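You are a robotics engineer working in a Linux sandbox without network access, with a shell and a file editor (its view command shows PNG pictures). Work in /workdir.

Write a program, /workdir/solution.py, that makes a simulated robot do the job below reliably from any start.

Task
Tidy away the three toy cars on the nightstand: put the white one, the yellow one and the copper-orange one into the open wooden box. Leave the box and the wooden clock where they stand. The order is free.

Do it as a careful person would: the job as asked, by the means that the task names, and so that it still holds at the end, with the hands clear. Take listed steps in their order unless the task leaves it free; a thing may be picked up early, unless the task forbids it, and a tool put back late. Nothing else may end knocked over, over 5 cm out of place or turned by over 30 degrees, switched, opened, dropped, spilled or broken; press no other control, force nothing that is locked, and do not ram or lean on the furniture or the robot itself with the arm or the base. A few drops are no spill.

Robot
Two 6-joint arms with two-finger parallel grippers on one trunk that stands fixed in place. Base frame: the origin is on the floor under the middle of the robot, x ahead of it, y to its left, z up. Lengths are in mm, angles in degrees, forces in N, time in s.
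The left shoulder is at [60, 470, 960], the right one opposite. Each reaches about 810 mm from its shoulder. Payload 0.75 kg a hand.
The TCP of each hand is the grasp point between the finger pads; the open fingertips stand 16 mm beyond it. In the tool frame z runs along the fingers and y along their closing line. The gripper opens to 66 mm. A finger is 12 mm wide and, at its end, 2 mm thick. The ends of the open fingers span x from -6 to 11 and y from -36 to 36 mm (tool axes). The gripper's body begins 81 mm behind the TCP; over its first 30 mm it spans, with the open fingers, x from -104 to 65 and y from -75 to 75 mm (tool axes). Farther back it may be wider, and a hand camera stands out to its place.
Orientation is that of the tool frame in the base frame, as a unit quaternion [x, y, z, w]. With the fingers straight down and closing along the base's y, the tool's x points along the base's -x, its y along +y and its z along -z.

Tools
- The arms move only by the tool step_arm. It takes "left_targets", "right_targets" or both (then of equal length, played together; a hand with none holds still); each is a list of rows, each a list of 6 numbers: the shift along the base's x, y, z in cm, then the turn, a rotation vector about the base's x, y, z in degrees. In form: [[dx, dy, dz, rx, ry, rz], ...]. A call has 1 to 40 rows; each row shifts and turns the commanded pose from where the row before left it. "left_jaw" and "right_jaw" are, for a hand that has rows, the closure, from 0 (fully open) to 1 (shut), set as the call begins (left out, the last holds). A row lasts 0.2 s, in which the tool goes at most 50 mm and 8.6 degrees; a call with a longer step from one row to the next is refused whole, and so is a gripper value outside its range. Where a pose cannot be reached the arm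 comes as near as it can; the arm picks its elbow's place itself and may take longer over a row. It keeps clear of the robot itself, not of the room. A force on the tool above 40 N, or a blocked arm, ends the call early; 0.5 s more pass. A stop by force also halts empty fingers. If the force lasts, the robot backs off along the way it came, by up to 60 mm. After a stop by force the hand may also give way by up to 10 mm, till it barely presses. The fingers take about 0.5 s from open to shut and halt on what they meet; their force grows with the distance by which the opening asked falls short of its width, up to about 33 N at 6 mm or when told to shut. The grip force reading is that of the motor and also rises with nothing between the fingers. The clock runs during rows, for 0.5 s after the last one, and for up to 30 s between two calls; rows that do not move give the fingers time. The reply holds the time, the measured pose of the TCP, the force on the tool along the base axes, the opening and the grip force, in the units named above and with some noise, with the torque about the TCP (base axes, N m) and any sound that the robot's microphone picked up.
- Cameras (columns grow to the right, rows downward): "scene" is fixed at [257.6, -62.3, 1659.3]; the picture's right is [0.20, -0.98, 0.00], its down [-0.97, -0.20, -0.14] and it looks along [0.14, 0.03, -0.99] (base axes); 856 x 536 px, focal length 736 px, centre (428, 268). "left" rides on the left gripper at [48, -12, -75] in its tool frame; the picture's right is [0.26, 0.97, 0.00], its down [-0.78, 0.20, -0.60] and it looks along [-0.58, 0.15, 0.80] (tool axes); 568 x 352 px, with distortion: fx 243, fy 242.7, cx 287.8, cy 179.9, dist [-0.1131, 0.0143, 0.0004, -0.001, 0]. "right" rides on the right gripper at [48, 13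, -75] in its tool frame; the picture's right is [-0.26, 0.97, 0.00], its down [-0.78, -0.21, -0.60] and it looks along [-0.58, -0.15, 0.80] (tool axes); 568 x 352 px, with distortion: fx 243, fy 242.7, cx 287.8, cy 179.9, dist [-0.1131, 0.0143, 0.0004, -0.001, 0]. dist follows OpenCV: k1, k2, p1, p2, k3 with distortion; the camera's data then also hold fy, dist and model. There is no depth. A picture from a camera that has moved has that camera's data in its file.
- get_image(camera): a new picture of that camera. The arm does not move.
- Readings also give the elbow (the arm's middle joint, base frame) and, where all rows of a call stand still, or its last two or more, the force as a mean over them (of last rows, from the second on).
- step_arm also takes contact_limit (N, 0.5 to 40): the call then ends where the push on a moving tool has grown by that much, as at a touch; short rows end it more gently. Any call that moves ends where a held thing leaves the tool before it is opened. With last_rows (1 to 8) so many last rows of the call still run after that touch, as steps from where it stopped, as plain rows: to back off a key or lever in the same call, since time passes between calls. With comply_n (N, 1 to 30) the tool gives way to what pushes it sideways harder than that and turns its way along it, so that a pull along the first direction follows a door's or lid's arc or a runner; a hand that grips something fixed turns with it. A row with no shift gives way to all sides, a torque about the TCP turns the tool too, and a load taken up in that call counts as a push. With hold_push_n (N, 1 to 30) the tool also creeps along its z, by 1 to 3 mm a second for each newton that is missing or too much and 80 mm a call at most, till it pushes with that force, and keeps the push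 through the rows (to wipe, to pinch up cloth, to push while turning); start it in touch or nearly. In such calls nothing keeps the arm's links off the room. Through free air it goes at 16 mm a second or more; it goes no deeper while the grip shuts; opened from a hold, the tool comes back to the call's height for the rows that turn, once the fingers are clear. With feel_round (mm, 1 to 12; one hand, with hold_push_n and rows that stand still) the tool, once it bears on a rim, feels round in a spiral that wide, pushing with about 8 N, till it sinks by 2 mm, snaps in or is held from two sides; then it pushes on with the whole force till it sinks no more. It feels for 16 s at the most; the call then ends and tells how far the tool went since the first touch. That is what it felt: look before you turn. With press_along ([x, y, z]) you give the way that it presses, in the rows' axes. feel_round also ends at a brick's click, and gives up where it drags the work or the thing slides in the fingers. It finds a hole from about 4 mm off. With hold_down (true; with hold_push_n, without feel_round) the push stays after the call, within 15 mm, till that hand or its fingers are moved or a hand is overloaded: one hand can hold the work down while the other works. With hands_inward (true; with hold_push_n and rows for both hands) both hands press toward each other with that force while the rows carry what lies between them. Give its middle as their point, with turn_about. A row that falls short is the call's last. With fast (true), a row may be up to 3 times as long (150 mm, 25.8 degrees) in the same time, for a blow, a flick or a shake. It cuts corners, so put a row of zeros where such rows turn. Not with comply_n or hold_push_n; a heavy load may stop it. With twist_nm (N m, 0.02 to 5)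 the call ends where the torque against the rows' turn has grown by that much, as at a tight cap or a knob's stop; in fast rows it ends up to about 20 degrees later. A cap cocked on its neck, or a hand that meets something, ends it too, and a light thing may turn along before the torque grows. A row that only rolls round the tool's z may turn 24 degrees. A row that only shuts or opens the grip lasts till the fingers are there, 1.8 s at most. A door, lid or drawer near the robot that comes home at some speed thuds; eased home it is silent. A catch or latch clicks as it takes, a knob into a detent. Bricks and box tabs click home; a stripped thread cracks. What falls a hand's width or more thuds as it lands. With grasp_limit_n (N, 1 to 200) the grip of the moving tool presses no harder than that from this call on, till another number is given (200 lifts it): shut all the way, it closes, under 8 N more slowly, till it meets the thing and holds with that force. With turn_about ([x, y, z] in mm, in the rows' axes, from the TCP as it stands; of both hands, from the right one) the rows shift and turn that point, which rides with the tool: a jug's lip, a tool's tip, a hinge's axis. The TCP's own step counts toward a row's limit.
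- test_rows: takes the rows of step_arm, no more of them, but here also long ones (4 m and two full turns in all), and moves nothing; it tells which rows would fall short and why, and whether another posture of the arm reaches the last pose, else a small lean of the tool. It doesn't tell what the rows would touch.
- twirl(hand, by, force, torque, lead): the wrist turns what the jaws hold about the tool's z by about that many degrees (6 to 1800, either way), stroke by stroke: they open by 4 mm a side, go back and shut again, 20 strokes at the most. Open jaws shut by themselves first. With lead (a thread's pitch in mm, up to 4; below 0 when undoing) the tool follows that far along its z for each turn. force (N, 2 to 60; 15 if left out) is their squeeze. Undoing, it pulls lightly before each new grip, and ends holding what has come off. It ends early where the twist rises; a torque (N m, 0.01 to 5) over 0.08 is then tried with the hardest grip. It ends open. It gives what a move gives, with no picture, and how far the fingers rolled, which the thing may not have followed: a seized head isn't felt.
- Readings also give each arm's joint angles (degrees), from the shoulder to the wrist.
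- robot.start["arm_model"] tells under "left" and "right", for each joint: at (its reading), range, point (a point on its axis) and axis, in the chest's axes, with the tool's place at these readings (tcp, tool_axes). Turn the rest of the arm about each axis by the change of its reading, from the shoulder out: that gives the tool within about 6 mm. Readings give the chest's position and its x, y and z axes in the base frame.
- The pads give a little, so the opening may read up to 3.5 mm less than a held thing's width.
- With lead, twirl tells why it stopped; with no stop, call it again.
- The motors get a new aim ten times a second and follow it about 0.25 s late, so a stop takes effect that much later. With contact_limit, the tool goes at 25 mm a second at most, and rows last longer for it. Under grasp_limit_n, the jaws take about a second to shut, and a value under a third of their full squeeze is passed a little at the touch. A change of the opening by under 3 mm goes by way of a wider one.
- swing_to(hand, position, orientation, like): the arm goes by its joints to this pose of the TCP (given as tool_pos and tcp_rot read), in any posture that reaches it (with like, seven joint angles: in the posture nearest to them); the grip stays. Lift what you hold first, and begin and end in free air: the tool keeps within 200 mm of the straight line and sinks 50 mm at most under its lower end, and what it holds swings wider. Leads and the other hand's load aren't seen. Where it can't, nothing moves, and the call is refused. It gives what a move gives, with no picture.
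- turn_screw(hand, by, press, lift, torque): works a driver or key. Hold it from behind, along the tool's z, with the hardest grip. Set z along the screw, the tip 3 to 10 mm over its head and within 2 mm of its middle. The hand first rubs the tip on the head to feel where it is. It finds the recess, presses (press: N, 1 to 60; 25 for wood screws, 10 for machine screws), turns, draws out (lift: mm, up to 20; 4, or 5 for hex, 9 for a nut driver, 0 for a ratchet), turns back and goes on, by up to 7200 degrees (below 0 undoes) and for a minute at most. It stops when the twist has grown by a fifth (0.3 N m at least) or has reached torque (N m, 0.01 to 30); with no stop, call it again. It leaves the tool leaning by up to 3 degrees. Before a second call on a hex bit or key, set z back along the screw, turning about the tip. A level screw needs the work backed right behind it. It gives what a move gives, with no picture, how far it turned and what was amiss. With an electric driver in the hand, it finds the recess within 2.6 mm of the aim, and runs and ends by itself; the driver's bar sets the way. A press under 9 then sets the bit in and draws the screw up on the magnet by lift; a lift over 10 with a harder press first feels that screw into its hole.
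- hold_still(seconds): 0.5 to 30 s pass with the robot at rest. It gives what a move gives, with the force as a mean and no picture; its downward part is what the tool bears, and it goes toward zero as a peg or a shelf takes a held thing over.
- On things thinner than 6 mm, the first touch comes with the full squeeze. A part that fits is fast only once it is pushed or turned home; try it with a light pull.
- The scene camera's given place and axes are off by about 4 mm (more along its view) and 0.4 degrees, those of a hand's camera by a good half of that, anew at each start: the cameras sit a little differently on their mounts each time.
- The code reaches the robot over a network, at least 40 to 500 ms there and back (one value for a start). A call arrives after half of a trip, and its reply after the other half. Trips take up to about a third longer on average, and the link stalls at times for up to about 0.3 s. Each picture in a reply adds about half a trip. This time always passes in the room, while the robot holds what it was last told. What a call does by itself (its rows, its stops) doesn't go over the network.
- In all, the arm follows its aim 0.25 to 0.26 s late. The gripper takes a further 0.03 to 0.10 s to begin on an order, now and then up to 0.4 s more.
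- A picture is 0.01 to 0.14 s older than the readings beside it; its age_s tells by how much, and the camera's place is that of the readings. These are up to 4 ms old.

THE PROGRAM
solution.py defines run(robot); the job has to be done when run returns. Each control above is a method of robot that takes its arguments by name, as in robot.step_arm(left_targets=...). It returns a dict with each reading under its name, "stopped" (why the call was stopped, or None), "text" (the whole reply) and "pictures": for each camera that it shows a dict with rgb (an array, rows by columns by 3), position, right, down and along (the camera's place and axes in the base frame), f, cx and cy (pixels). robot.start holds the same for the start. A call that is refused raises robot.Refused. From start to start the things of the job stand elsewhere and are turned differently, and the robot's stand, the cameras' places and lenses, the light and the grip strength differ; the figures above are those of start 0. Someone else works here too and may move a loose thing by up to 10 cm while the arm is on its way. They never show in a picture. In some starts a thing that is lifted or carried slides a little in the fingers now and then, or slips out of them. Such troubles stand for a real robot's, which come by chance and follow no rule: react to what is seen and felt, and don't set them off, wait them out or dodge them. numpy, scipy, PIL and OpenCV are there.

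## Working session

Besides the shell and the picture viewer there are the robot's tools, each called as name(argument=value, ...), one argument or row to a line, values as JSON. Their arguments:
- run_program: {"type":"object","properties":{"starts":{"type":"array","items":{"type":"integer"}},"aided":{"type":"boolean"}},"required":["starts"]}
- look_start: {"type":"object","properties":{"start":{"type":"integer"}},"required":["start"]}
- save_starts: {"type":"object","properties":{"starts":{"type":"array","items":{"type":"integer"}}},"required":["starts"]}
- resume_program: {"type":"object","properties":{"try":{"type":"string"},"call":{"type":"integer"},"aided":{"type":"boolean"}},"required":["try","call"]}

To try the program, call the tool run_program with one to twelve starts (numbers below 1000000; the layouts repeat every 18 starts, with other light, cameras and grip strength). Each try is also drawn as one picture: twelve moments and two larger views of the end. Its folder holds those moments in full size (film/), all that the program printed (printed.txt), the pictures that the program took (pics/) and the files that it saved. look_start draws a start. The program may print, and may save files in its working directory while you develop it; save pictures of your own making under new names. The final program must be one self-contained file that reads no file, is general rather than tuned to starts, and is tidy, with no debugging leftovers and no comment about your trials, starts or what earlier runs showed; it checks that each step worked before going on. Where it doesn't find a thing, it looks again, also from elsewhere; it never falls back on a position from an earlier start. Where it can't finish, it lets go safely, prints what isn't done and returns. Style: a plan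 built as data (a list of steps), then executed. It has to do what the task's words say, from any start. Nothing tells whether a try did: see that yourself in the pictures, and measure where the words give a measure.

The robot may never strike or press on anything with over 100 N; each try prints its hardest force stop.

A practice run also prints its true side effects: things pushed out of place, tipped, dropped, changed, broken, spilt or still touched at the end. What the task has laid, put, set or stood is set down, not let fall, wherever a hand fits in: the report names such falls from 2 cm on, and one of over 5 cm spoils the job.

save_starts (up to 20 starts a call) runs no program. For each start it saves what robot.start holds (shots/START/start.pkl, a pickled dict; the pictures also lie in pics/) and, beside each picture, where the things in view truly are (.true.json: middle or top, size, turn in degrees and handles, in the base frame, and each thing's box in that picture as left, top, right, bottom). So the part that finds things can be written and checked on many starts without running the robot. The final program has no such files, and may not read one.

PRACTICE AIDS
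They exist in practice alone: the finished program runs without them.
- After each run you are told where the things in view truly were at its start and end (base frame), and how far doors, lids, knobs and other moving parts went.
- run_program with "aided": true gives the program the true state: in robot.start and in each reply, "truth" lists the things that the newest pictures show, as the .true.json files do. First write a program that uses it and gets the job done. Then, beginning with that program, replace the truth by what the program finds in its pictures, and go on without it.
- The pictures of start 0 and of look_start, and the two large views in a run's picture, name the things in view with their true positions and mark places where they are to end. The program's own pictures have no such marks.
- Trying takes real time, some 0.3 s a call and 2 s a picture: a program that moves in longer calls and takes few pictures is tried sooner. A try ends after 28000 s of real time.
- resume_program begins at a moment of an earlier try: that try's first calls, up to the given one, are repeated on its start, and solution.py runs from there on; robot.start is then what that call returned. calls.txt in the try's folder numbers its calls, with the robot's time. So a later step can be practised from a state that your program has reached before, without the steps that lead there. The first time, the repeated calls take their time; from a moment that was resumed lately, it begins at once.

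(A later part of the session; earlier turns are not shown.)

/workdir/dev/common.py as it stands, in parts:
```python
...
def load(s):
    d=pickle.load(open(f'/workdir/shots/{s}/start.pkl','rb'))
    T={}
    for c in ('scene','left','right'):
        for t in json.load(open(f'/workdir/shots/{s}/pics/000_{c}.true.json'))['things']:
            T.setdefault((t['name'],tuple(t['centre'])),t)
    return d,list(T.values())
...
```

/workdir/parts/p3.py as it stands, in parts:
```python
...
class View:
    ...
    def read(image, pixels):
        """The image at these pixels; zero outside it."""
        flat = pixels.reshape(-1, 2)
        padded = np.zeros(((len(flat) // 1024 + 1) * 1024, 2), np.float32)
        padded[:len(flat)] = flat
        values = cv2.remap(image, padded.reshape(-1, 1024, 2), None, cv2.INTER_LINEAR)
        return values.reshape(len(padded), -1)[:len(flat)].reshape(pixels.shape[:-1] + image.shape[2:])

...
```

```bash
cd /workdir && cat parts/p6.py
```

```text
# ---------------------------------------------------------------- moving a hand

TOUCH_STEP = 3.0


class Hitch(Exception):
    """A step did not work."""


def turns_between(poses):
    """The rotation vector from each pose to the next."""
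    return Rotation.from_matrix(poses[1:, :3, :3] @ np.swapaxes(poses[:-1, :3, :3], 1, 2)).as_rotvec(degrees=True)


class Hand:
    """Moves one arm along postures, and knows what it holds."""

    def __init__(self, robot, name):
        self.robot, self.name, self.arm = robot, name, Arm(name, robot.start)
        self.read(robot.start)
        self.aim = self.joints               # the posture that the last command was meant to give
        self.drag = np.zeros(6)              # from -1 to 1: the way in which each joint last moved
        self.car = self.load = None          # the name of a held car, and its pose in the tool's axes
        self.way_back = None                 # the move that puts a held car back where it was taken
        self.goal = self.refuge = None       # poses of the tool: the one it is after, and one to draw back to
        self.failures = []                   # postures of the goals that it has given up
        self.own_view = View(robot.start["pictures"][name])      # its camera in the tool's axes
        self.own_view.pose = inverse(self.tool) @ self.own_view.pose
        cover_fingers(self.own_view, np.eye(4), OPEN)

    def read(self, reply):
        self.tool = shift(*reply[f"{self.name}_tool_pos"])
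        self.tool[:3, :3] = Rotation.from_quat(reply[f"{self.name}_tcp_rot"]).as_matrix()
        self.joints = self.arm.joints(self.tool)
        self.gap = reply[f"{self.name}_finger_gap"]

    def play(self, postures, gap=None, give=0.1):
        """One call through these postures; a joint's friction turns round within give degrees."""
        postures, drags = np.array([self.aim, *postures]), [self.drag]
        for step in np.diff(postures, axis=0):
            drags.append(np.clip(drags[-1] + step / give, -1, 1))
        poses = self.arm.command(postures, np.array(drags))
        rows = np.hstack([np.diff(poses[:, :3, 3], axis=0) / 10, turns_between(poses)])
        pieces = 1 + np.maximum(length(rows[:, :3]) / 4.5, length(rows[:, 3:]) / 8).astype(int)
        rows = np.repeat(rows / pieces[:, None], pieces, 0)
        jaw = {} if gap is None else {f"{self.name}_jaw": 1 - gap / OPEN}
        reply = self.robot.step_arm(**{f"{self.name}_targets": rows.tolist()}, **jaw)
        self.read(reply)
        self.aim, self.drag = postures[-1], drags[-1]
        if reply["stopped"]:
            self.aim, self.drag = self.joints, np.zeros(6)
            self.read(self.robot.hold_still(seconds=0.8))
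        if self.car and self.gap < THINNEST_HOLD:
            car, self.car, self.load = self.car, None, None
            raise Hitch(f"the {car} car slipped out of the fingers")
        if reply["stopped"]:
            raise Hitch(f"the {self.name} arm was stopped: {reply['stopped']}")

    def set_gap(self, gap):
        self.play([self.aim] * 4, gap)

    def follow(self, path, pace=8.0):
        """Go along a path at so many mm a row, and correct the course after each call."""
        tools = self.arm.tool(path)
        ways = np.maximum(length(np.diff(path, axis=0) * MM_PER_DEGREE), apart(tools[1:], tools[:-1]))
        clock = np.cumsum([0, *np.maximum(ways / pace, length(turns_between(tools)) / 6)])
        ticks = np.linspace(0, clock[-1], int(clock[-1]) + 2)[1:]
        postures = np.column_stack([np.interp(ticks, clock, joint) for joint in path.T])
        for some in np.array_split(postures, 1 + len(postures) // 13):
            self.play([*some, some[-1]])
            self.aim = self.joints
            if apart(self.tool, self.arm.tool(some[-1])) > 35:
                raise Hitch(f"the {self.name} arm does not follow its path")

    def settle(self, tool, tolerance=1.5):
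        """Go straight to a pose nearby, and correct until the readings agree with it."""
        goal = self.arm.joints(tool)
        if joint_room(goal) < -2:
            raise Hitch(f"the {self.name} arm does not reach there")
        for _ in range(3):
            if apart(self.tool, tool) > tolerance or length(turns_between(np.array([self.tool, tool]))) > tolerance:
                self.follow(np.linspace(self.aim, goal, 8))
        if apart(self.tool, tool) > tolerance + 5:
            raise Hitch(f"something holds the {self.name} hand back")

    def touch(self, direction, farthest):
        """Creep on until the hand stops following, and ease the push; tells whether it touched."""
        start, gone = self.arm.tool(self.aim), [0.0]
        for way in np.arange(TOUCH_STEP, farthest + 2 * TOUCH_STEP, TOUCH_STEP):
            self.play([self.arm.joints(shift(*(way * direction)) @ start)])
            gone.append((self.tool - start)[:3, 3] @ direction)
            if len(gone) > 2 and gone[-1] - gone[-3] < 0.9 * TOUCH_STEP:
                self.play([self.arm.joints(shift(*((gone[-1] - 1) * direction)) @ start)], give=np.inf)
                return True
        self.aim = self.joints
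        return False


# ---------------------------------------------------------------- the steps

SURE_ROOM, SURE_BOX, SURE_CLOCK, SURE_RIM = 0.2, 0.17, 0.2, -1.0     # the least scores of a thing that is found
CLEAR_CAR = 0.6                              # the least score of a car that is found against expectation
MOST_DRIFT, MORE_DRIFT = 30.0, 12.0          # how far the scene camera may be off, and off from its last correction
NEAR = 24.0                                  # the last look at a car is from this far back
THINNEST_HOLD, THICKEST_HOLD = 12.0, 40.0


class Job:
    """What the robot knows, and the steps that plans are made of. A step that fails raises Hitch."""

    def __init__(self, robot):
        self.robot = robot
        self.hands = {name: Hand(robot, name) for name in ("left", "right")}
        self.world, self.room_known = None, False
        self.drift, self.aligned = np.zeros(3), False        # the correction of the scene camera's place
        self.wood = {}                       # for each camera, the colour that the nightstand has in it
        self.done = set()                    # the cars that have been seen in the box
        self.missing = set()                 # the things that the last look did not show
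        self.unseen = None                   # points of the nightstand, and for each the need to see it
        self.mirages = []                    # names and poses of cars that were not there at a closer look
        self.doubted_box = None              # a pose of the box that a close look did not bear out

    # -- helpers

    def space(self, hand, without=None):
        other, = (other for other in self.hands.values() if other is not hand)
        return Space(self.world, hand.arm, other.arm.bulk(other.joints), without or hand.car, hand.failures)

    def spaces(self, without=None):
        return {name: self.space(hand, without) for name, hand in self.hands.items()}

    def cars_to_come(self):
        """How many cars will need room in the box after the next one."""
        return len(PAINTS) - len(self.world.boxed_cars()) - 1

    def travel(self, hand, tool, without=None, landing=False, insist=False):
        """Plan a route to a pose of the tool and follow it, the slower the tighter it is."""
        space = self.space(hand, without)
        path, clear = space.route(hand.aim, hand.arm.joints(tool), hand.gap, hand.load, landing)
        if not clear and not insist:
            raise Hitch(f"the {hand.name} arm has no clear way")
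        hand.follow(path, 8 + 26 / (1 + space.risk(path[1:], hand.gap, hand.load, landing) / 0.03))

    def view(self, camera):
        """A new picture, with the arms and the pendant masked."""
        view = View(self.robot.get_image(camera=camera)["pictures"][camera])
        if camera == "scene":
            view.pose = shift(*self.drift) @ view.pose
        for hand in self.hands.values():
            if hand.name == camera:
                cover_fingers(view, view.pose @ inverse(hand.own_view.pose), hand.gap)
            else:
                view.cover_balls(*hand.arm.balls(hand.joints, hand.gap))
        if self.room_known:
            if camera == "scene":
                cover_lamp(view, self.world.lamp)
            view.wood = self.wood[camera] = wood_colour(view, self.world, self.wood.get(camera))
        return view

    def align(self, expected, seen):
        """Take a small difference between the cameras as the scene camera's error, and shift everything by it."""
        offset = (seen - expected)[:3, 3] * (1, 1, 0)
        if length(self.drift + offset) < MOST_DRIFT and (length(offset) < MORE_DRIFT or not self.aligned):
            self.drift, self.aligned = self.drift + offset, True
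            self.world.shift(offset)

    def note_car(self, name, pose, roll):
        self.world.cars[name], self.world.rolls[name] = pose, roll
        self.done = self.done | {name} if self.world.in_box(pose[:3, 3]) else self.done - {name}

    def spot(self, view, things):
        """Search a picture for these things and note those that it shows; returns the others."""
        world, missing = self.world, set(things)
        if "box" in things:
            pose, score = find_box(view, world)
            if score > SURE_BOX:
                world.move_box(pose)
                missing.remove("box")
        if "clock" in things:
            pose, score = find_clock(view, world)
            if score > SURE_CLOCK:
                world.clock = pose
                missing.remove("clock")
        names = [name for name in PAINTS if name in things]
        for name, (pose, roll, score) in seek_cars(view, world, names, world.stand, STAND, self.done).items():
            unlikely = name in self.done and apart(pose, world.cars[name]) > 20
            unlikely |= any(other == name and apart(pose, mirage) < 25 for other, mirage in self.mirages)
            if score > CLEAR_CAR or not unlikely:
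                self.note_car(name, pose, roll)
                missing.remove(name)
        return missing

    def sight(self, hand, name):
        """The pose and roll of a car as the hand's camera shows it near where it should be."""
        world, view = self.world, self.view(hand.name)
        found = seek_cars(view, world, [name], world.cars[name], (36, 36))
        if not found:
            self.mirages.append((name, world.cars[name]))
            raise Hitch(f"the {name} car is not where it should be")
        pose, roll, _ = found[name]
        return settle_car(view, world, name, pose, roll, [2, 2, 4, 1.5], [0.7])[0], roll

    def sight_load(self, hand, view):
        """See how the held car sits in the fingers, and mask it."""
        tool, roll = view.pose @ inverse(hand.own_view.pose), self.world.rolls[hand.car]
        pose, score = settle_car(view, self.world, hand.car, tool @ hand.load, roll, [9, 1, 4, 1, 12], (3.0, 1.5, 0.8))
        if score > SURE_CAR:
            hand.load = inverse(tool) @ pose
        view.cover(place(tool @ hand.load, combinations(*[(-half - 2, half + 2) for half in CAR])))

    def sight_box(self, view):
        """See from close by where the box and the cars in it are."""
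        world = self.world
        pose, rims = settle_box(view, world.box)
        if min(rims, default=0) < SURE_RIM and (self.doubted_box is None or apart(world.box, self.doubted_box) > 20):
            self.doubted_box = world.box
            raise Hitch("the box is not where it should be")
        self.align(world.box, pose)
        world.move_box(pose)
        for name in world.boxed_cars():
            pose, score = settle_car(view, world, name, world.cars[name], world.rolls[name], [4, 4, 0, 4], (2.0, 1.0))
            if score > CLEAR_CAR:
                world.cars[name] = pose

    # -- looking

    def find_room(self):
        self.room_known = False
        self.world, score = find_room(self.view("scene"))
        self.room_known = score > SURE_ROOM

    def park(self, hand):
        """Draw an arm in beside its shoulder, where it hides little of the nightstand."""
        outward = np.sign(hand.arm.shoulder[1])
        postures = combinations(outward * np.arange(-20, 41, 10), (-15, -30), [125], [0], [75], (-90, 0, 90))
        middles, radii = hand.arm.balls(postures, OPEN)
        eye = np.array(self.robot.start["pictures"]["scene"]["position"])
        shadows = eye + (middles - eye) * ((eye[2] - TOP) / (eye[2] - middles[..., 2:]))
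        hiding = expit((2 * radii - block_distance(local(self.world.stand, shadows), STAND)) / 15).mean(1)
        ways = length((postures - hand.aim) * MM_PER_DEGREE)
        best = np.argmin(5 * self.space(hand).risk(postures, OPEN) + hiding + 2e-5 * ways)
        if ways[best] > 40:
            self.travel(hand, hand.arm.tool(postures[best]), insist=True)
        hand.goal = hand.refuge = None

    def look(self):
        """Find what the scene camera shows, and note where it cannot see."""
        if not self.room_known:
            self.find_room()
        if not self.room_known:
            raise Hitch("the nightstand is not to be seen")
        world, view = self.world, self.view("scene")
        self.missing = self.spot(view, {"box", "clock", *PAINTS}) - self.done
        if self.unseen is not None:
            self.missing -= {"clock"}
        points = world.parked(world.on_stand(20, -10), 0)[:, :3, 3]
        shown = view.read(blurred(view.clear, 12 * view.scale(points[0])), view.pixels(points))
        need = 1.1 - shown * world.shows(view.eye, points)
        for name in self.missing & set(world.cars):
            need += 3 * (length(points - world.cars[name][:3, 3]) < 60)
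            if name not in world.boxed_cars():
                del world.cars[name]
        self.unseen = points, need

    def peek(self, hand, tool):
        """Search for the missing things with a hand's camera."""
        hand.set_gap(OPEN)
        self.travel(hand, tool)
        self.missing = self.spot(self.view(hand.name), self.missing)

    # -- taking a car

    def reach(self, hand, move):
        hand.goal = move.grip
        hand.set_gap(PICK_GAP)
        self.travel(hand, move.grip @ shift(0, 0, -STANDOFF))
        hand.refuge = hand.tool

    def choose_grip(self, hand, move):
        """Look at the car, and choose the grip anew for where it is seen."""
        pose, roll = self.sight(hand, move.car)
        self.align(self.world.cars[move.car], pose)
        self.note_car(move.car, pose, roll)
        tools, costs = grips(self.space(hand, move.car), pose)
        costs += pitch_cost(TILTS - move.rest.tilts)[:, None]
        costs += 0.003 * length((hand.arm.joints(tools) - hand.arm.joints(move.grip)) * MM_PER_DEGREE)
        best = np.unravel_index(costs.argmin(), costs.shape)
        if costs[best] > min(move.cost + 0.8, TOO_COSTLY):
            raise Hitch(f"the {hand.name} hand has no good grip on the {move.car} car")
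        move.tilt, move.grip = TILTS[best[0]], tools[best]

    def close_in(self, hand, move):
        """Come near the car, and correct until the camera shows it in line with the fingers."""
        self.travel(hand, move.grip @ shift(0, 0, -NEAR), landing=True)
        for _ in range(3):
            hand.settle(move.grip @ shift(0, 0, -NEAR), 2.5)
            before, (pose, roll) = self.world.cars[move.car], self.sight(hand, move.car)
            self.note_car(move.car, pose, roll)
            pose = pose @ turn(2, 180 * (pose[:3, 0] @ before[:3, 0] < 0))
            if apart(pose, before) > MORE_DRIFT or abs(wrap(yaw_of(pose) - yaw_of(before))) > 12:
                raise Hitch(f"the {move.car} car has moved")
            move.grip = pose @ inverse(before) @ move.grip
            if np.all(np.abs(local(move.grip, hand.tool[:3, 3])[:2]) < 5):
                return
        raise Hitch(f"the {hand.name} hand does not come to rest over the {move.car} car")

    def grip(self, hand, move):
        """Feel down for the nightstand with the car between the fingers, and shut them."""
        hand.settle(move.grip @ shift(0, 0, -11), 2.5)
        hand.touch(move.grip[:3, 2], 22)
        if hand.tool[2, 3] - move.grip[2, 3] > 10:
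            raise Hitch(f"the {hand.name} hand met something above the {move.car} car")
        hand.set_gap(0.0)
        if not THINNEST_HOLD < hand.gap < THICKEST_HOLD:
            raise Hitch(f"the {hand.name} hand did not get hold of the {move.car} car")
        pose = self.world.cars[move.car]
        hand.car, hand.load = move.car, load_at(move.tilt) @ turn(2, 180 * (pose[:3, 0] @ move.grip[:3, 0] > 0))
        hand.way_back = replace(move, rest=Rests(pose, move.grip, move.grip @ shift(0, 0, -STANDOFF), move.tilt, 0.0))

    def lift(self, hand):
        hand.settle(shift(0, 0, 20) @ hand.tool, 5.0)

    # -- leaving a car

    def carry(self, hand, move):
        hand.goal, hand.refuge = move.rest.tools, None
        self.travel(hand, move.rest.hovers)
        hand.refuge = hand.tool

    def check_load(self, hand):
        self.sight_load(hand, self.view(hand.name))

    def choose_place(self, hand, move):
        """Look at the held car and into the box, and choose the place anew for what is seen."""
        for _ in range(3):
            view = self.view(hand.name)
            self.sight_load(hand, view)
            self.sight_box(view)
            tilt, slide = tilt_and_slide(hand.load)
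            rests = box_rests(self.spaces(hand.car), self.cars_to_come(), slide)[hand.name]
            detours = length((hand.arm.joints(rests.hovers) - hand.aim) * MM_PER_DEGREE)
            costs = rests.costs_after(tilt) + 0.001 * detours
            if costs.min(initial=np.inf) > min(move.cost + 0.8, TOO_COSTLY):
                break
            move.rest = rests[costs.argmin()]
            self.carry(hand, move)
            if detours[costs.argmin()] < 150:
                return
        raise Hitch(f"the {hand.name} hand finds no good place in the box")

    def set_down(self, hand, move):
        """Lower the car until it touches."""
        wheels = place(move.rest.tools @ hand.load, combinations((-30, 30), (-14, 14), [-CAR[2]]))
        landed = shift(0, 0, max(footing(move.rest.spots)[2] - wheels[:, 2].min(), 0)) @ move.rest.tools
        self.travel(hand, shift(0, 0, 13) @ landed, landing=True)
        hand.settle(shift(0, 0, 13) @ landed, 3.0)
        if not hand.touch(-UP, 32) or hand.tool[2, 3] - landed[2, 3] > 10:
            raise Hitch(f"the {hand.car} car did not come to stand where it should")

    def lower(self, hand):
        """Lower the car straight down onto whatever is below it."""
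        hand.touch(-UP, hand.tool[2, 3] - TOP)

    def let_go(self, hand):
        name, pose, hand.car, hand.load = hand.car, hand.tool @ hand.load, None, None
        self.world.cars[name] = self.world.parked(pose[:3, 3], yaw_of(pose))
        hand.set_gap(max(RELEASE_GAP, hand.gap + 10))
        self.lift(hand)
        if hand.refuge is not None:
            self.travel(hand, hand.refuge, name, landing=True, insist=True)

    def confirm(self, hand, move):
        """See that the car stands where it was set down."""
        self.note_car(move.car, *self.sight(hand, move.car))

    def draw_back(self, hand):
        """After trouble: give up the hand's goal, and go back to where it last had room."""
        goal, refuge, hand.goal, hand.refuge, self.aligned = hand.goal, hand.refuge, None, None, False
        if goal is not None:
            hand.failures.append(hand.arm.joints(goal))
        if refuge is not None:
            if not hand.car:
                hand.set_gap(max(hand.gap, RELEASE_GAP))
            self.travel(hand, refuge, landing=True, insist=True)


# ---------------------------------------------------------------- the plans

MOST_PLANS, MOST_HITCHES = 45, 14


def viewpoint(space, own_view, points, need):
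    """The clear pose of the tool from which its camera shows most of what is needed, and which points it shows."""
    low, high = (-STAND[0] - 40, -STAND[1], 90, -180, -45, -20), (STAND[0], STAND[1], 260, 180, 45, 20)
    x, y, z, yaw, tilt, roll = np.random.default_rng(0).uniform(low, high, (4000, 6)).T
    tools = space.world.stand @ standing(x, y, z, yaw) @ turn(0, roll) @ turn(1, -tilt) @ FINGERS_DOWN
    inner = cv2.erode(own_view.clear, np.ones((41, 41)), borderValue=0)
    best = None, np.zeros(len(points), bool), 0.0
    for tool in tools[space.rate([tools], OPEN) < 0.04][:400]:
        eye, seen = (tool @ own_view.pose)[:3, 3], local(tool, points)
        shown = (own_view.read(inner, own_view.pixels(seen)) > 0.5) & own_view.sees(seen)
        shown &= (length(points - eye) < 400) & (unit(eye - points)[:, 2] > 0.55)
        if shown @ need > best[-1]:
            shown &= space.world.shows(eye, points)
            best = surest([best, (tool, shown, shown @ need)])
    return best


def search_plan(job):
    """The steps of one look from elsewhere; none if no such look would show much that is new."""
    points, need = job.unseen
    hand, tool, shown, gain = surest([(hand, *viewpoint(job.space(hand), hand.own_view, points, need))
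                                      for hand in job.hands.values()])
    need[shown] = 0
    return [(Job.peek, hand, tool), (Job.park, hand)] if gain > 2 else []


def choose_move(job):
    """The best next move, straight into the box or by way of a handier place; None if there is none."""
    world = job.world
    options = {(car, name): grips(job.space(hand, car), pose) for name, hand in job.hands.items()
               for car, pose in world.cars.items() if car not in world.boxed_cars()}
    if world.box is None or not options:
        return None
    in_box = box_rests(job.spaces(), job.cars_to_come())
    moves = [best_move(options, in_box)]
    if moves[0] is None or moves[0].cost > RELAY_COST:
        moves.append(best_move(options, relay_rests(job.spaces(), in_box)))
    return min(filter(None, moves), key=lambda move: move.cost, default=None)


def move_plan(job):
    """The steps that move one car; none if no car is left that can be moved."""
    move = choose_move(job)
    if move is None:
        return []
    hand = job.hands[move.hand]
    return [(Job.reach, hand, move),
            (Job.choose_grip, hand, move),
            (Job.close_in, hand, move),
            (Job.grip, hand, move),
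            (Job.lift, hand),
            (Job.carry, hand, move),
            (Job.choose_place, hand, move) if job.world.in_box(move.rest.spots[:3, 3]) else (Job.check_load, hand),
            (Job.set_down, hand, move),
            (Job.let_go, hand),
            (Job.confirm, hand, move),
            (Job.park, hand),
            (Job.look,)]


def recovery_plan(job, hitches_in_a_row):
    """The steps back to empty, parked hands. A held car goes back where it was taken, or failing that straight down."""
    plan = [(Job.draw_back, hand) for hand in job.hands.values()]
    for hand in job.hands.values():
        if hand.car and hitches_in_a_row < 3:
            plan += [(Job.carry, hand, hand.way_back), (Job.check_load, hand), (Job.set_down, hand, hand.way_back)]
        elif hand.car:
            plan += [(Job.lower, hand)]
        plan += [(Job.let_go, hand)] if hand.car else []
    return plan + [(Job.park, hand) for hand in job.hands.values()] + [(Job.look,)]


def execute(job, plan):
    """Take the steps of a plan in their order; tells whether all of them worked."""
    try:
        for action, *arguments in plan:
            action(job, *arguments)
    except (Hitch, job.robot.Refused) as hitch:
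        print(f"Trouble: {hitch}")
        return False
    return True


def run(robot):
    job = Job(robot)
    plan = [(Job.find_room,), *[(Job.park, hand) for hand in job.hands.values()], (Job.find_room,), (Job.look,)]
    hitches = 0
    for _ in range(MOST_PLANS):
        for hitches_in_a_row in range(1, 6):
            if execute(job, plan):
                break
            hitches += 1
            plan = recovery_plan(job, hitches_in_a_row)
        else:
            break
        plan = job.missing and search_plan(job) or move_plan(job)
        if not plan or hitches >= MOST_HITCHES:
            break
    left = [name for name in PAINTS if name not in job.done]
    print(f"Not done: not seen in the box: the {' and the '.join(left)} car." if left else "All three cars are in the box.")
```

```bash
cd /workdir && cat dev/hook.py dev/pics.py dev/lib.py dev/common.py dev/build.sh; ls dev runs; cat dev/tcars.py
```

```text
# ======== DEV ONLY ========
import pickle as _pk, time as _tm, traceback as _tb
cv2.setNumThreads(1)
_LOG = []; _OUT = []; _T0 = _tm.time(); _STATE = {'n': 0, 't': 0, 'truth': None}
def _p(*a):
    _OUT.append(f"[{_STATE['n']:3d} {_STATE['t']:4.0f}s {_tm.time()-_T0:4.0f}r] " + ' '.join(str(x) for x in a))
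def _f(P):
    return 'None' if P is None else f"({P[0,3]:.0f},{P[1,3]:.0f},{P[2,3]:.0f}|{yaw_of(P):.0f})"
def _true(P, key):
    T = [t for t in (_STATE['truth'] or []) if key in t['name']]
    if T and P is not None: return min(T, key=lambda t: np.hypot(*(P[:2, 3] - t['centre'][:2])))
def _err(P, key):
    t = _true(P, key)
    return '' if not t else f"err({P[0,3]-t['centre'][0]:.0f},{P[1,3]-t['centre'][1]:.0f}|{wrap(yaw_of(P)-t['yaw']-90*(key=='clock'),180):.0f})"
class _Robot:
    def __init__(s, r):
        s.r = r; s.start = r.start; s.Refused = r.Refused; _LOG.append(('start', {}, r.start)); _STATE['truth'] = r.start.get('truth')
    def __getattr__(s, name):
        def call(**kw):
            rep = getattr(s.r, name)(**kw); _STATE['n'] += 1; _STATE['t'] = rep.get('t', _STATE['t'])
            if name == 'get_image': _STATE['truth'] = rep.get('truth')
            job = _STATE.get('job')
            extra = dict(step=_STATE.get('step'))
            if name == 'get_image' and job is not None:
                extra.update(world=None if job.world is None else _pk.loads(_pk.dumps(vars(job.world))), drift=job.drift,
                             hands={n: dict(tool=h.tool, gap=h.gap, car=h.car, load=h.load, joints=h.joints) for n, h in job.hands.items()})
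            _LOG.append((name, dict(kw, **extra), rep))
            if rep.get('stopped'): _p('STOPPED', rep['stopped'])
            if 'sound' in rep.get('text', '').lower(): _p('SOUND', [l for l in rep['text'].split('\n') if 'sound' in l.lower()])
            return rep
        return call
def _wrap(owner, name, after):
    g = globals(); fn = g[name] if owner is None else getattr(owner, name)
    def w(*a, **k):
        t = _tm.time(); r = fn(*a, **k); after(r, a, k, _tm.time() - t); return r
    w.__name__ = name
    if owner is None: g[name] = w
    else: setattr(owner, name, w)
def _clr(sp, q, gap, load=None):
    m, r = sp.arm.balls(q, gap)
    if load is not None: m = np.concatenate([m, place(sp.arm.tool(q) @ load, CAR_BALLS[:, :3])], -2); r = np.r_[r, [14] * 4]
    D = [(f(local(P, m)) - r).min() for P, f, _ in sp.obstacles]
    if sp.world.box is None: D.insert(1, 999)
    return f"L{D[0]:.0f} B{D[1]:.0f} K{D[3]:.0f} C{min(D[6:-5]+[999]):.0f} o{min([D[2]]+D[4:6]+D[-5:]):.0f} J{joint_room(q).min():.0f}"
_wrap(None, 'find_room', lambda r, a, k, t: _p(f' room {_f(r[0].lamp)} {_err(r[0].lamp,"pend")} stand {_f(r[0].stand)} {r[1]:.2f}'))
_wrap(None, 'find_box', lambda r, a, k, t: _p(f' box {_f(r[0])} {_err(r[0],"box")} {r[1]:.2f}'))
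_wrap(None, 'find_clock', lambda r, a, k, t: _p(f' clock {_f(r[0])} {_err(r[0],"clock")} {r[1]:.2f}'))
_wrap(None, 'find_cars', lambda r, a, k, t: _p(f' cars r{a[5]}', *[f'{n[0]} {_f(c)} {_err(c,"toy")} {s:.2f};' for n, (c, s) in r.items()]))
_wrap(Job, 'sight', lambda r, a, k, t: _p(f' sighted {_f(r[0])} {_err(r[0],"toy")} in tool', local(a[1].tool, r[0][:3, 3]).round(1)))
_wrap(None, 'settle_box', lambda r, a, k, t: _p(f' sighted box {_f(r[0])} {_err(r[0],"box")} rims', np.round(r[1], 2), 'moved', (r[0] - a[1])[:3, 3].round()))
_wrap(Job, 'align', lambda r, a, k, t: _p('  drift', a[0].drift[:2].round()))
_sc = settle_car
def settle_car(view, world, name, pose, roll, spread, blurs):
    r = _sc(view, world, name, pose, roll, spread, blurs)
    if len(spread) == 5:
        d = inverse(pose) @ r[0]; _p(f'  load {r[1]:.2f} moved', d[:3, 3].round(1), f'pitch {np.degrees(np.arcsin(-d[2,0])):.0f}', _err(r[0], 'toy'))
    return r
_wrap(Space, 'route', lambda r, a, k, t: _p(f' route {a[0].arm.name[0]} {"ok" if r[1] else "BAD"} {_clr(a[0], r[0], a[3], a[4])} peak {a[0].risk(r[0], *a[3:]).max():.2f} to {a[0].arm.tool(r[0][-1])[:3,3].round()}'))
_wrap(Hand, 'follow', lambda r, a, k, t: _p('   off', (a[0].tool - a[0].arm.tool(a[1][-1]))[:3, 3].round(1), (a[0].joints - a[1][-1]).round(1), 'gap', a[0].gap))
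def _touch(r, a, k, t):
    n = a[0].name; z = []
    for name, kw, rep in _LOG[::-1]:
        if name != 'step_arm' or len(kw[n + '_targets']) != 1: break
        z.append((np.dot(rep[n + '_tool_pos'], a[1]), rep[n + '_force'][2]))
    z = np.array(z[::-1]); _p('   touch', r, 'z', a[0].tool[2, 3], 'steps', np.diff(z[:, 0]).round(1), 'Fz', z[:, 1].round(0))
_wrap(Hand, 'touch', _touch)
_wrap(Hand, 'set_gap', lambda r, a, k, t: _p('   gap', a[1], '->', a[0].gap))
_wrap(None, 'choose_move', lambda r, a, k, t: _p('MOVE', r and f'{r.car} {r.hand} cost {r.cost:.2f} tilt {r.tilt:.0f}->{r.rest.tilts:.0f} grip {_f(r.grip)} rest {_f(r.rest.spots)} {"BOX" if a[0].world.in_box(r.rest.spots[:3,3]) else "relay"}'))
def _placed(r, a, k, t):
    job, hand, move = a; c = _true(job.world.cars[move.car], 'toy'); b = _true(job.world.box, 'box')
    if c and b and move.car in job.done:
        B = standing(*b['centre'], b['yaw']); B = B @ turn(2, 180 * (B[:3, 0] @ job.world.box[:3, 0] < 0)); want = local(job.world.box, move.rest.spots[:3, 3])[:2]
        _p('  PLACED wanted', want.round(), 'error', (local(B, np.array(c['centre']))[:2] - want).round(1), 'yaw', round(wrap(c['yaw'] - yaw_of(move.rest.spots), 180)))
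_wrap(Job, 'confirm', _placed)
_execute = execute
def execute(job, plan):
    _STATE['job'] = job
    def steps():
        for action, *arguments in plan:
            _STATE['step'] = action.__name__
            _p(action.__name__, *[f'gripz {x.grip[2,3]:.1f} restz {x.rest.tools[2,3]:.1f} tilt {x.tilt:.0f}->{x.rest.tilts:.0f} cost {x.rest.costs:.2f}' for x in arguments if isinstance(x, Move) and action.__name__ in ('grip', 'set_down')])
            yield action, *arguments
    return _execute(job, steps())
_print = print
def print(*a):
    _p('PRINT', *a); _print(*a)
_run = run
def run(robot):
    np.set_printoptions(suppress=True, linewidth=200)
    try:
        _run(_Robot(robot))
    except Exception:
        _p(_tb.format_exc()); _print(_tb.format_exc()[-1500:])
    finally:
        _p('end'); open('trace.txt', 'w').write('\n'.join(_OUT) + '\n'); _pk.dump(_LOG, open('log.pkl', 'wb'))
# pics.py RUN [indices]: sheet of the pictures taken
from lib import *
def runlog(r): return pickle.load(open(glob.glob(f'/workdir/runs/{int(r):03d}_*/log.pkl')[0],'rb'))
if __name__=='__main__':
    log=runlog(sys.argv[1]); want=[int(a) for a in sys.argv[2:]]; ims=[]; last=None
    for i,(n,kw,r) in enumerate(log):
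        if n!='get_image': continue
        K=[(t['centre'][:2],t['yaw']) for t in r.get('truth',[]) if 'clock' in t['name']]
        if not want:
            print(i,kw['camera'],kw.get('step'),K if K!=last else '',end='; '); last=K or last
        if i in want:
            im=r['pictures'][kw['camera']]['rgb']
            if kw['camera']=='scene':
                v=View(r['pictures']['scene']); u=v.pixels(kw['world']['stand'][:3,3]).astype(int); x=int(np.clip(u[0]-284,0,856-568)); y=int(np.clip(u[1]-176,0,536-352)); im=im[y:y+352,x:x+568]
            im=im.copy(); cv2.putText(im,f"{i} {kw['camera']} {kw.get('step')}",(5,15),0,.5,(0,255,0)); ims.append(im)
    if ims:
        while len(ims)%3: ims.append(ims[0]*0)
        save('z.png',np.vstack([np.hstack(ims[i:i+3]) for i in range(0,len(ims),3)]))
import glob,sys,time
for _f in sorted(glob.glob('/workdir/parts/p*.py')): exec(compile(open(_f).read(),_f,'exec'))
from common import load,save,pickle
def draw(im,view,pose,strokes,col,k=1):
    U=(view.pixels(place(pose,strokes.reshape(-1,3))).reshape(-1,2,2)+.5)*k-.5
    for a,b in (U*16).astype(int): cv2.line(im,tuple(a.tolist()),tuple(b.tolist()),col,1,cv2.LINE_AA,4)
import json,pickle,numpy as np,cv2
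def load(s):
    d=pickle.load(open(f'/workdir/shots/{s}/start.pkl','rb'))
    T={}
    for c in ('scene','left','right'):
        for t in json.load(open(f'/workdir/shots/{s}/pics/000_{c}.true.json'))['things']:
            T.setdefault((t['name'],tuple(t['centre'])),t)
    return d,list(T.values())
def proj(p,X):
    X=np.asarray(X,float)-p['position']
    x,y,z=X@p['right'],X@p['down'],X@p['along']
    x=x/z;y=y/z
    if 'dist' in p:
        k1,k2,p1,p2,k3=p['dist']; r2=x*x+y*y; g=1+k1*r2+k2*r2*r2+k3*r2**3
        x,y=x*g+2*p1*x*y+p2*(r2+2*x*x),y*g+p1*(r2+2*y*y)+2*p2*x*y
    return np.stack([p['f']*x+p['cx'],p.get('fy',p['f'])*y+p['cy']],-1)
def ortho(p,z,x0,x1,y0,y1,res=1.0):
    xs=np.arange(x1,x0,-res); ys=np.arange(y1,y0,-res)
    X,Y=np.meshgrid(xs,ys,indexing='ij')
    uv=proj(p,np.stack([X,Y,np.full_like(X,z)],-1)).astype(np.float32)
    return cv2.remap(p['rgb'],uv[...,0],uv[...,1],cv2.INTER_LINEAR)
def save(name,im): cv2.imwrite('/workdir/dev/'+name,np.ascontiguousarray(im[...,::-1]))
#!/bin/bash
# build.sh [dev]: concatenate the parts; with "dev" the logging hook is appended
cd /workdir; python - "$@" <<'PY'
import glob,sys
s='\n\n\n'.join(open(f).read().strip('\n') for f in sorted(glob.glob('parts/p*.py')))+'\n'
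for extra in sys.argv[1:]: s+=open('dev/'+('hook' if extra=='dev' else extra)+'.py').read()
open('solution.py','w').write(s); compile(s,'solution.py','exec'); print(len(s.splitlines()),'lines')
PY
dev:
a1.py
a2.py
a3.py
a4.py
a5.py
a6.py
build.sh
carfit.py
cols.py
common.py
exp2.py
exphead.py
feas.py
fing.py
hook.py
kin.py
lag.py
lampfit.py
lampfit2.py
lib.py
m0.png
m1.png
m2.png
o.py
out
parts_v1
pics.py
sheet.py
summ.py
t1.py
t2.py
t3.py
t4.py
tcars.py
tplan.py
tscene.py
z.png

runs:
002_start3
003_start3
004_start16
004_start4
006_start10
007_start0
007_start13
# tcars.py: car finder on the raw starts (true room), or on the pictures of runs: tcars.py r RUN...
from pics import *
def J(d,h): return np.delete(d[h+'_joint angles'],2)*([-1,1,1,-1,1,-1] if h=='left' else 1)
def rep(found,T):
    out=''
    for n,(c,sc) in found.items():
        if c is None: out+=f' {n[0]} none'; continue
        C=[t for t in T if 'toy' in t['name']]
        if not C: out+=f' {n[0]} {sc:.2f} nocars'; continue
        C=min(C,key=lambda t:np.hypot(*(c[:2,3]-t['centre'][:2]))); d=np.hypot(*(c[:2,3]-C['centre'][:2]))
        out+=f" {n[0]} {sc:.2f} {d:3.0f}/{wrap(yaw_of(c)-C['yaw'],180):3.0f}{'!' if (d>25)==(sc>.5) else ' '}"
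    return out
def room(s):
    import os
    f=f'/workdir/dev/out/room{s}.pkl'; d,T=load(s); v=View(d['pictures']['scene'])
    for h in('left','right'): v.cover_balls(*Arm(h,d).balls(J(d,h),66))
    if not os.path.exists(f):
        w=find_room(v)[0]; cover_lamp(v,w.lamp); v.wood=wood_colour(v,w); w.box=find_box(v,w)[0]; k,sc=find_clock(v,w); w.clock=k if sc>.2 else None
        pickle.dump((w.lamp,w.stand,w.box,w.clock),open(f,'wb'))
    w=World(*pickle.load(open(f,'rb'))); cover_lamp(v,w.lamp); v.wood=wood_colour(v,w)
    return v,w,T
def one(s):
    v,w,T=room(s); t0=time.time(); out=f'{s:3d}'+rep(find_cars(v,w,PAINTS,w.stand,STAND),T)+f' t {time.time()-t0:.1f}'
    if ROLL:
        for r in (90,180,270): out+=f' |{r}'+rep(find_cars(v,w,PAINTS,w.stand,STAND,r),T)
    return out
def runview(log,i):
    n,kw,r=log[i]; cam=kw['camera']; v=View(r['pictures'][cam]); w=World(**kw['world']); st=log[0][2]
    for h,H in kw['hands'].items():
        if h==cam: cover_fingers(v,v.pose@inverse(Hand(type('R',(),{'start':st}),h).own_view.pose),H['gap'])
        else: v.cover_balls(*Arm(h,st).balls(H['joints'],H['gap']))
    if cam=='scene': cover_lamp(v,w.lamp)
    v.wood=wood_colour(v,w)
    if v.wood is None: v.wood=np.median(v.colour.reshape(-1,3),0)
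    return v,w,r.get('truth') or []
def two(a):
    R,i=a; log=LOGS[R]; v,w,T=runview(log,i); t0=time.time(); kw=log[i][1]
    out=f"{R} {i:3d} {kw['camera'][0]} {kw['step'][:8]:8}"+rep(find_cars(v,w,PAINTS,w.stand,STAND),T)+f' t {time.time()-t0:.1f}'
    if ROLL:
        for r in (90,180,270): out+=f' |{r}'+rep(find_cars(v,w,PAINTS,w.stand,STAND,r),T)
    return out
ROLL='-r' in sys.argv; A=[a for a in sys.argv[1:] if a!='-r']
if __name__=='__main__':
    from multiprocessing import Pool
    cv2.setNumThreads(1)
    if A and A[0]=='r':
        LOGS={R:runlog(R) for R in A[1:]}
        jobs=[(R,i) for R,l in LOGS.items() for i,(n,kw,r) in enumerate(l) if n=='get_image' and kw.get('world') and kw['world']['box'] is not None]
        for o in Pool(2).imap(two,jobs): print(o,flush=True)
    else:
        for o in Pool(2).imap(one,[int(a) for a in A] or range(36)): print(o,flush=True)
```

```bash
cd /workdir/dev && export OMP_NUM_THREADS=1 OPENBLAS_NUM_THREADS=1 && python - <<'E'
s=open('pics.py').read()
s=s.replace("""def runlog(r): return pickle.load(open(glob.glob(f'/workdir/runs/{int(r):03d}_*/log.pkl')[0],'rb'))""",
"""def runlog(r):
    r,_,s=str(r).partition(':')
    return pickle.load(open(glob.glob(f'/workdir/runs/{int(r):03d}_start{s or "*"}/log.pkl')[0],'rb'))""")
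open('pics.py','w').write(s)
E
python pics.py 7:13; echo; grep -v "   off\|   gap" ../runs/007_start13/trace.txt | sed -n '/^\[22[0-9]/,/^\[27[0-9]/p' | cut -c1-200
```

```text
1 scene find_room [([616.0, -335.0], -90.0)]; 6 scene find_room ; 7 scene look ; 11 right choose_grip ; 13 right close_in ; 28 right choose_place ; 41 right confirm ; 45 scene look ; 50 right choose_grip []; 52 right close_in []; 67 right check_load ; 81 right confirm ; 83 scene look ; 87 right choose_grip ; 89 right close_in ; 102 scene look ; 106 right choose_grip ; 108 right close_in ; 119 right choose_place ; 131 right confirm ; 135 scene look ; 139 left choose_grip ; 141 left close_in ; 153 left check_load ; 166 left confirm ; 169 scene look ; 174 right choose_grip []; 176 right close_in []; 191 scene look ; 196 right choose_grip []; 198 right close_in []; 210 right check_load ; 222 right confirm ; 224 scene look ; 229 right choose_grip ; 231 right close_in ; 236 scene look ; 241 right choose_grip ; 243 right close_in ; 254 right choose_place ; 267 right confirm ; 271 scene look ; 
[220  525s  798r]  route r ok L127 B175 K116 C224 o117 J14 peak 0.00 to [ 392. -392.  768.]
[221  526s  800r] confirm
[222  526s  802r]  cars r0 c (391,-389,701|-79) err(-0,-1|-2) 0.75;
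[222  526s  802r]  sighted (391,-389,700|-80) err(-0,-1|-3) in tool [ 3.4 -0.4 67.9]
[222  526s  802r] park
[222  526s  803r]  route r ok L127 B189 K116 C43 o112 J20 peak 0.00 to [ 301. -513.  964.]
[223  532s  807r] look
[224  532s  811r]  box (459,-92,691|86) err(-1,-6|0) 0.32
[224  532s  812r]  clock (614,-342,792|-1) err(-2,-7|-1) 0.58
[224  532s  814r]  cars r0 w (484,-72,709|17) err(-1,-6|-0) 0.70; y (413,-107,709|175) err(2,-4|2) 0.61; c (390,-394,701|-77) err(-1,-6|-0) 0.75;
[224  532s  818r] MOVE copper right cost 0.47 tilt 40->40 grip (391,-399,707|-77) rest (507,-119,709|-38) BOX
[224  532s  818r] reach
[225  543s  828r]  route r ok L187 B257 K117 C30 o62 J20 peak 0.00 to [ 400. -436.  753.]
[228  555s  838r] choose_grip
[229  555s  841r]  cars r0 c (399,-378,701|-79) err(8,10|-2) 0.51;
[229  555s  841r]  sighted (399,-384,704|-80) err(8,4|-3) in tool [ -8.4 -12.7  70.1]
[229  555s  841r]   drift [ -1. -14.]
[229  555s  841r] close_in
[229  555s  842r]  route r ok L196 B224 K103 C10 o62 J19 peak 0.06 to [ 403. -404.  729.]
[231  559s  848r]  cars r0 c (397,-382,701|-79) err(6,6|-2) 0.43;
[231  559s  849r]  cars r90 c (419,-396,701|51) err(28,-8|-52) 0.41;
[231  559s  850r]  cars r180 c (424,-388,701|42) err(33,-0|-61) 0.37;
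[231  559s  851r]  cars r270 c (417,-396,701|-127) err(26,-8|-50) 0.47;
[231  559s  851r] PRINT Trouble: the copper car is not where it should be
[231  559s  851r] draw_back
[231  559s  851r] draw_back
[232  565s  857r]  route r ok L196 B224 K103 C8 o62 J19 peak 0.08 to [ 399. -436.  753.]
[233  568s  861r] park
[233  568s  861r] park
[233  568s  861r]  route r ok L195 B257 K115 C27 o60 J20 peak 0.00 to [ 290. -554.  964.]
[235  574s  867r] look
[236  574s  871r]  box (459,-92,691|87) err(-1,-6|1) 0.32
[236  574s  872r]  clock (615,-342,791|-1) err(-1,-7|-1) 0.58
[236  574s  874r]  cars r0 w (484,-72,709|17) err(-1,-6|-0) 0.70; y (413,-108,709|176) err(2,-5|3) 0.61; c (390,-394,701|-77) err(-1,-6|-0) 0.75;
[236  574s  879r] MOVE copper right cost 0.41 tilt 30->36 grip (389,-390,708|103) rest (511,-116,709|-29) BOX
[236  574s  879r] reach
[237  585s  889r]  route r ok L65 B113 K128 C35 o102 J24 peak 0.00 to [ 383. -361.  760.]
[240  595s  900r] choose_grip
[241  595s  903r]  cars r0 c (385,-392,701|-80) err(-6,-4|-3) 0.81;
[241  595s  903r]  sighted (385,-394,699|-80) err(-6,-6|-3) in tool [ 1.  -4.8 68.8]
[241  595s  903r]   drift [ -7. -15.]
[241  595s  903r] close_in
[241  595s  904r]  route r ok L61 B112 K129 C11 o104 J23 peak 0.04 to [ 382. -379.  726.]
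[243  599s  910r]  cars r0 c (386,-394,701|-80) err(-5,-6|-3) 0.77;
[243  599s  910r]  sighted (386,-395,700|-80) err(-5,-7|-3) in tool [-1.1  1.8 31. ]
[243  599s  910r] grip gripz 707.2 restz 716.1 tilt 30->36 cost 0.38
[249  607s  919r]    touch True z 709.6 steps [ 2.6  1.9  0.2 -0. ] Fz [ 9.  7. 10. 16. 10.]
[250  609s  922r] lift
[251  611s  924r] carry
[251  611s  926r]  route r ok L23 B21 K91 C59 o79 J6 peak 0.13 to [ 507. -114.  801.]
[253  618s  936r] choose_place
[254  618s  938r]   load 0.29 moved [-1.3  1.3  4.7] pitch -39 err(-2,-16|-31)
[254  618s  938r]  sighted box (462,-106,685|86) err(2,-20|-0) rims [0.15] moved [  8. -14.  -7.]
[254  618s  938r]   drift [ -7. -15.]
[254  618s  943r]  route r ok L16 B32 K127 C39 o110 J10 peak 0.24 to [ 505. -130.  794.]
[255  627s  952r] set_down gripz 707.2 restz 709.3 tilt 30->37 cost 0.52
[255  627s  955r]  route r ok L17 B10 K127 C5 o93 J6 peak 0.28 to [ 505. -130.  726.]
[262  640s  973r]    touch True z 721.1 steps [ 3.  -0.1  0.1  0.8] Fz [ 7.  8.  9. 10. -1.]
[262  640s  973r] let_go
[264  644s  979r]  route r ok L15 B12 K132 C24 o95 J7 peak 0.32 to [ 505. -129.  795.]
[266  651s  984r] confirm
[267  651s  987r]  cars r0 c (512,-137,709|-37) err(-3,-11|-2) 0.63;
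[267  651s  987r]  sighted (516,-140,703|-36) err(1,-14|-1) in tool [ 47.6 -47.   65.4]
[267  651s  987r]   PLACED wanted [-23. -49.] error [ -7.5 -10.1] yaw 1
[267  651s  987r] park
[267  651s  989r]  route r ok L17 B15 K110 C58 o82 J9 peak 0.22 to [ 301. -513.  964.]
[270  663s  999r] look
```

```bash
cd /workdir/dev && export OMP_NUM_THREADS=1 OPENBLAS_NUM_THREADS=1 && python pics.py 7:13 229 231 254 267 28 119
```

```text
(no output)
```

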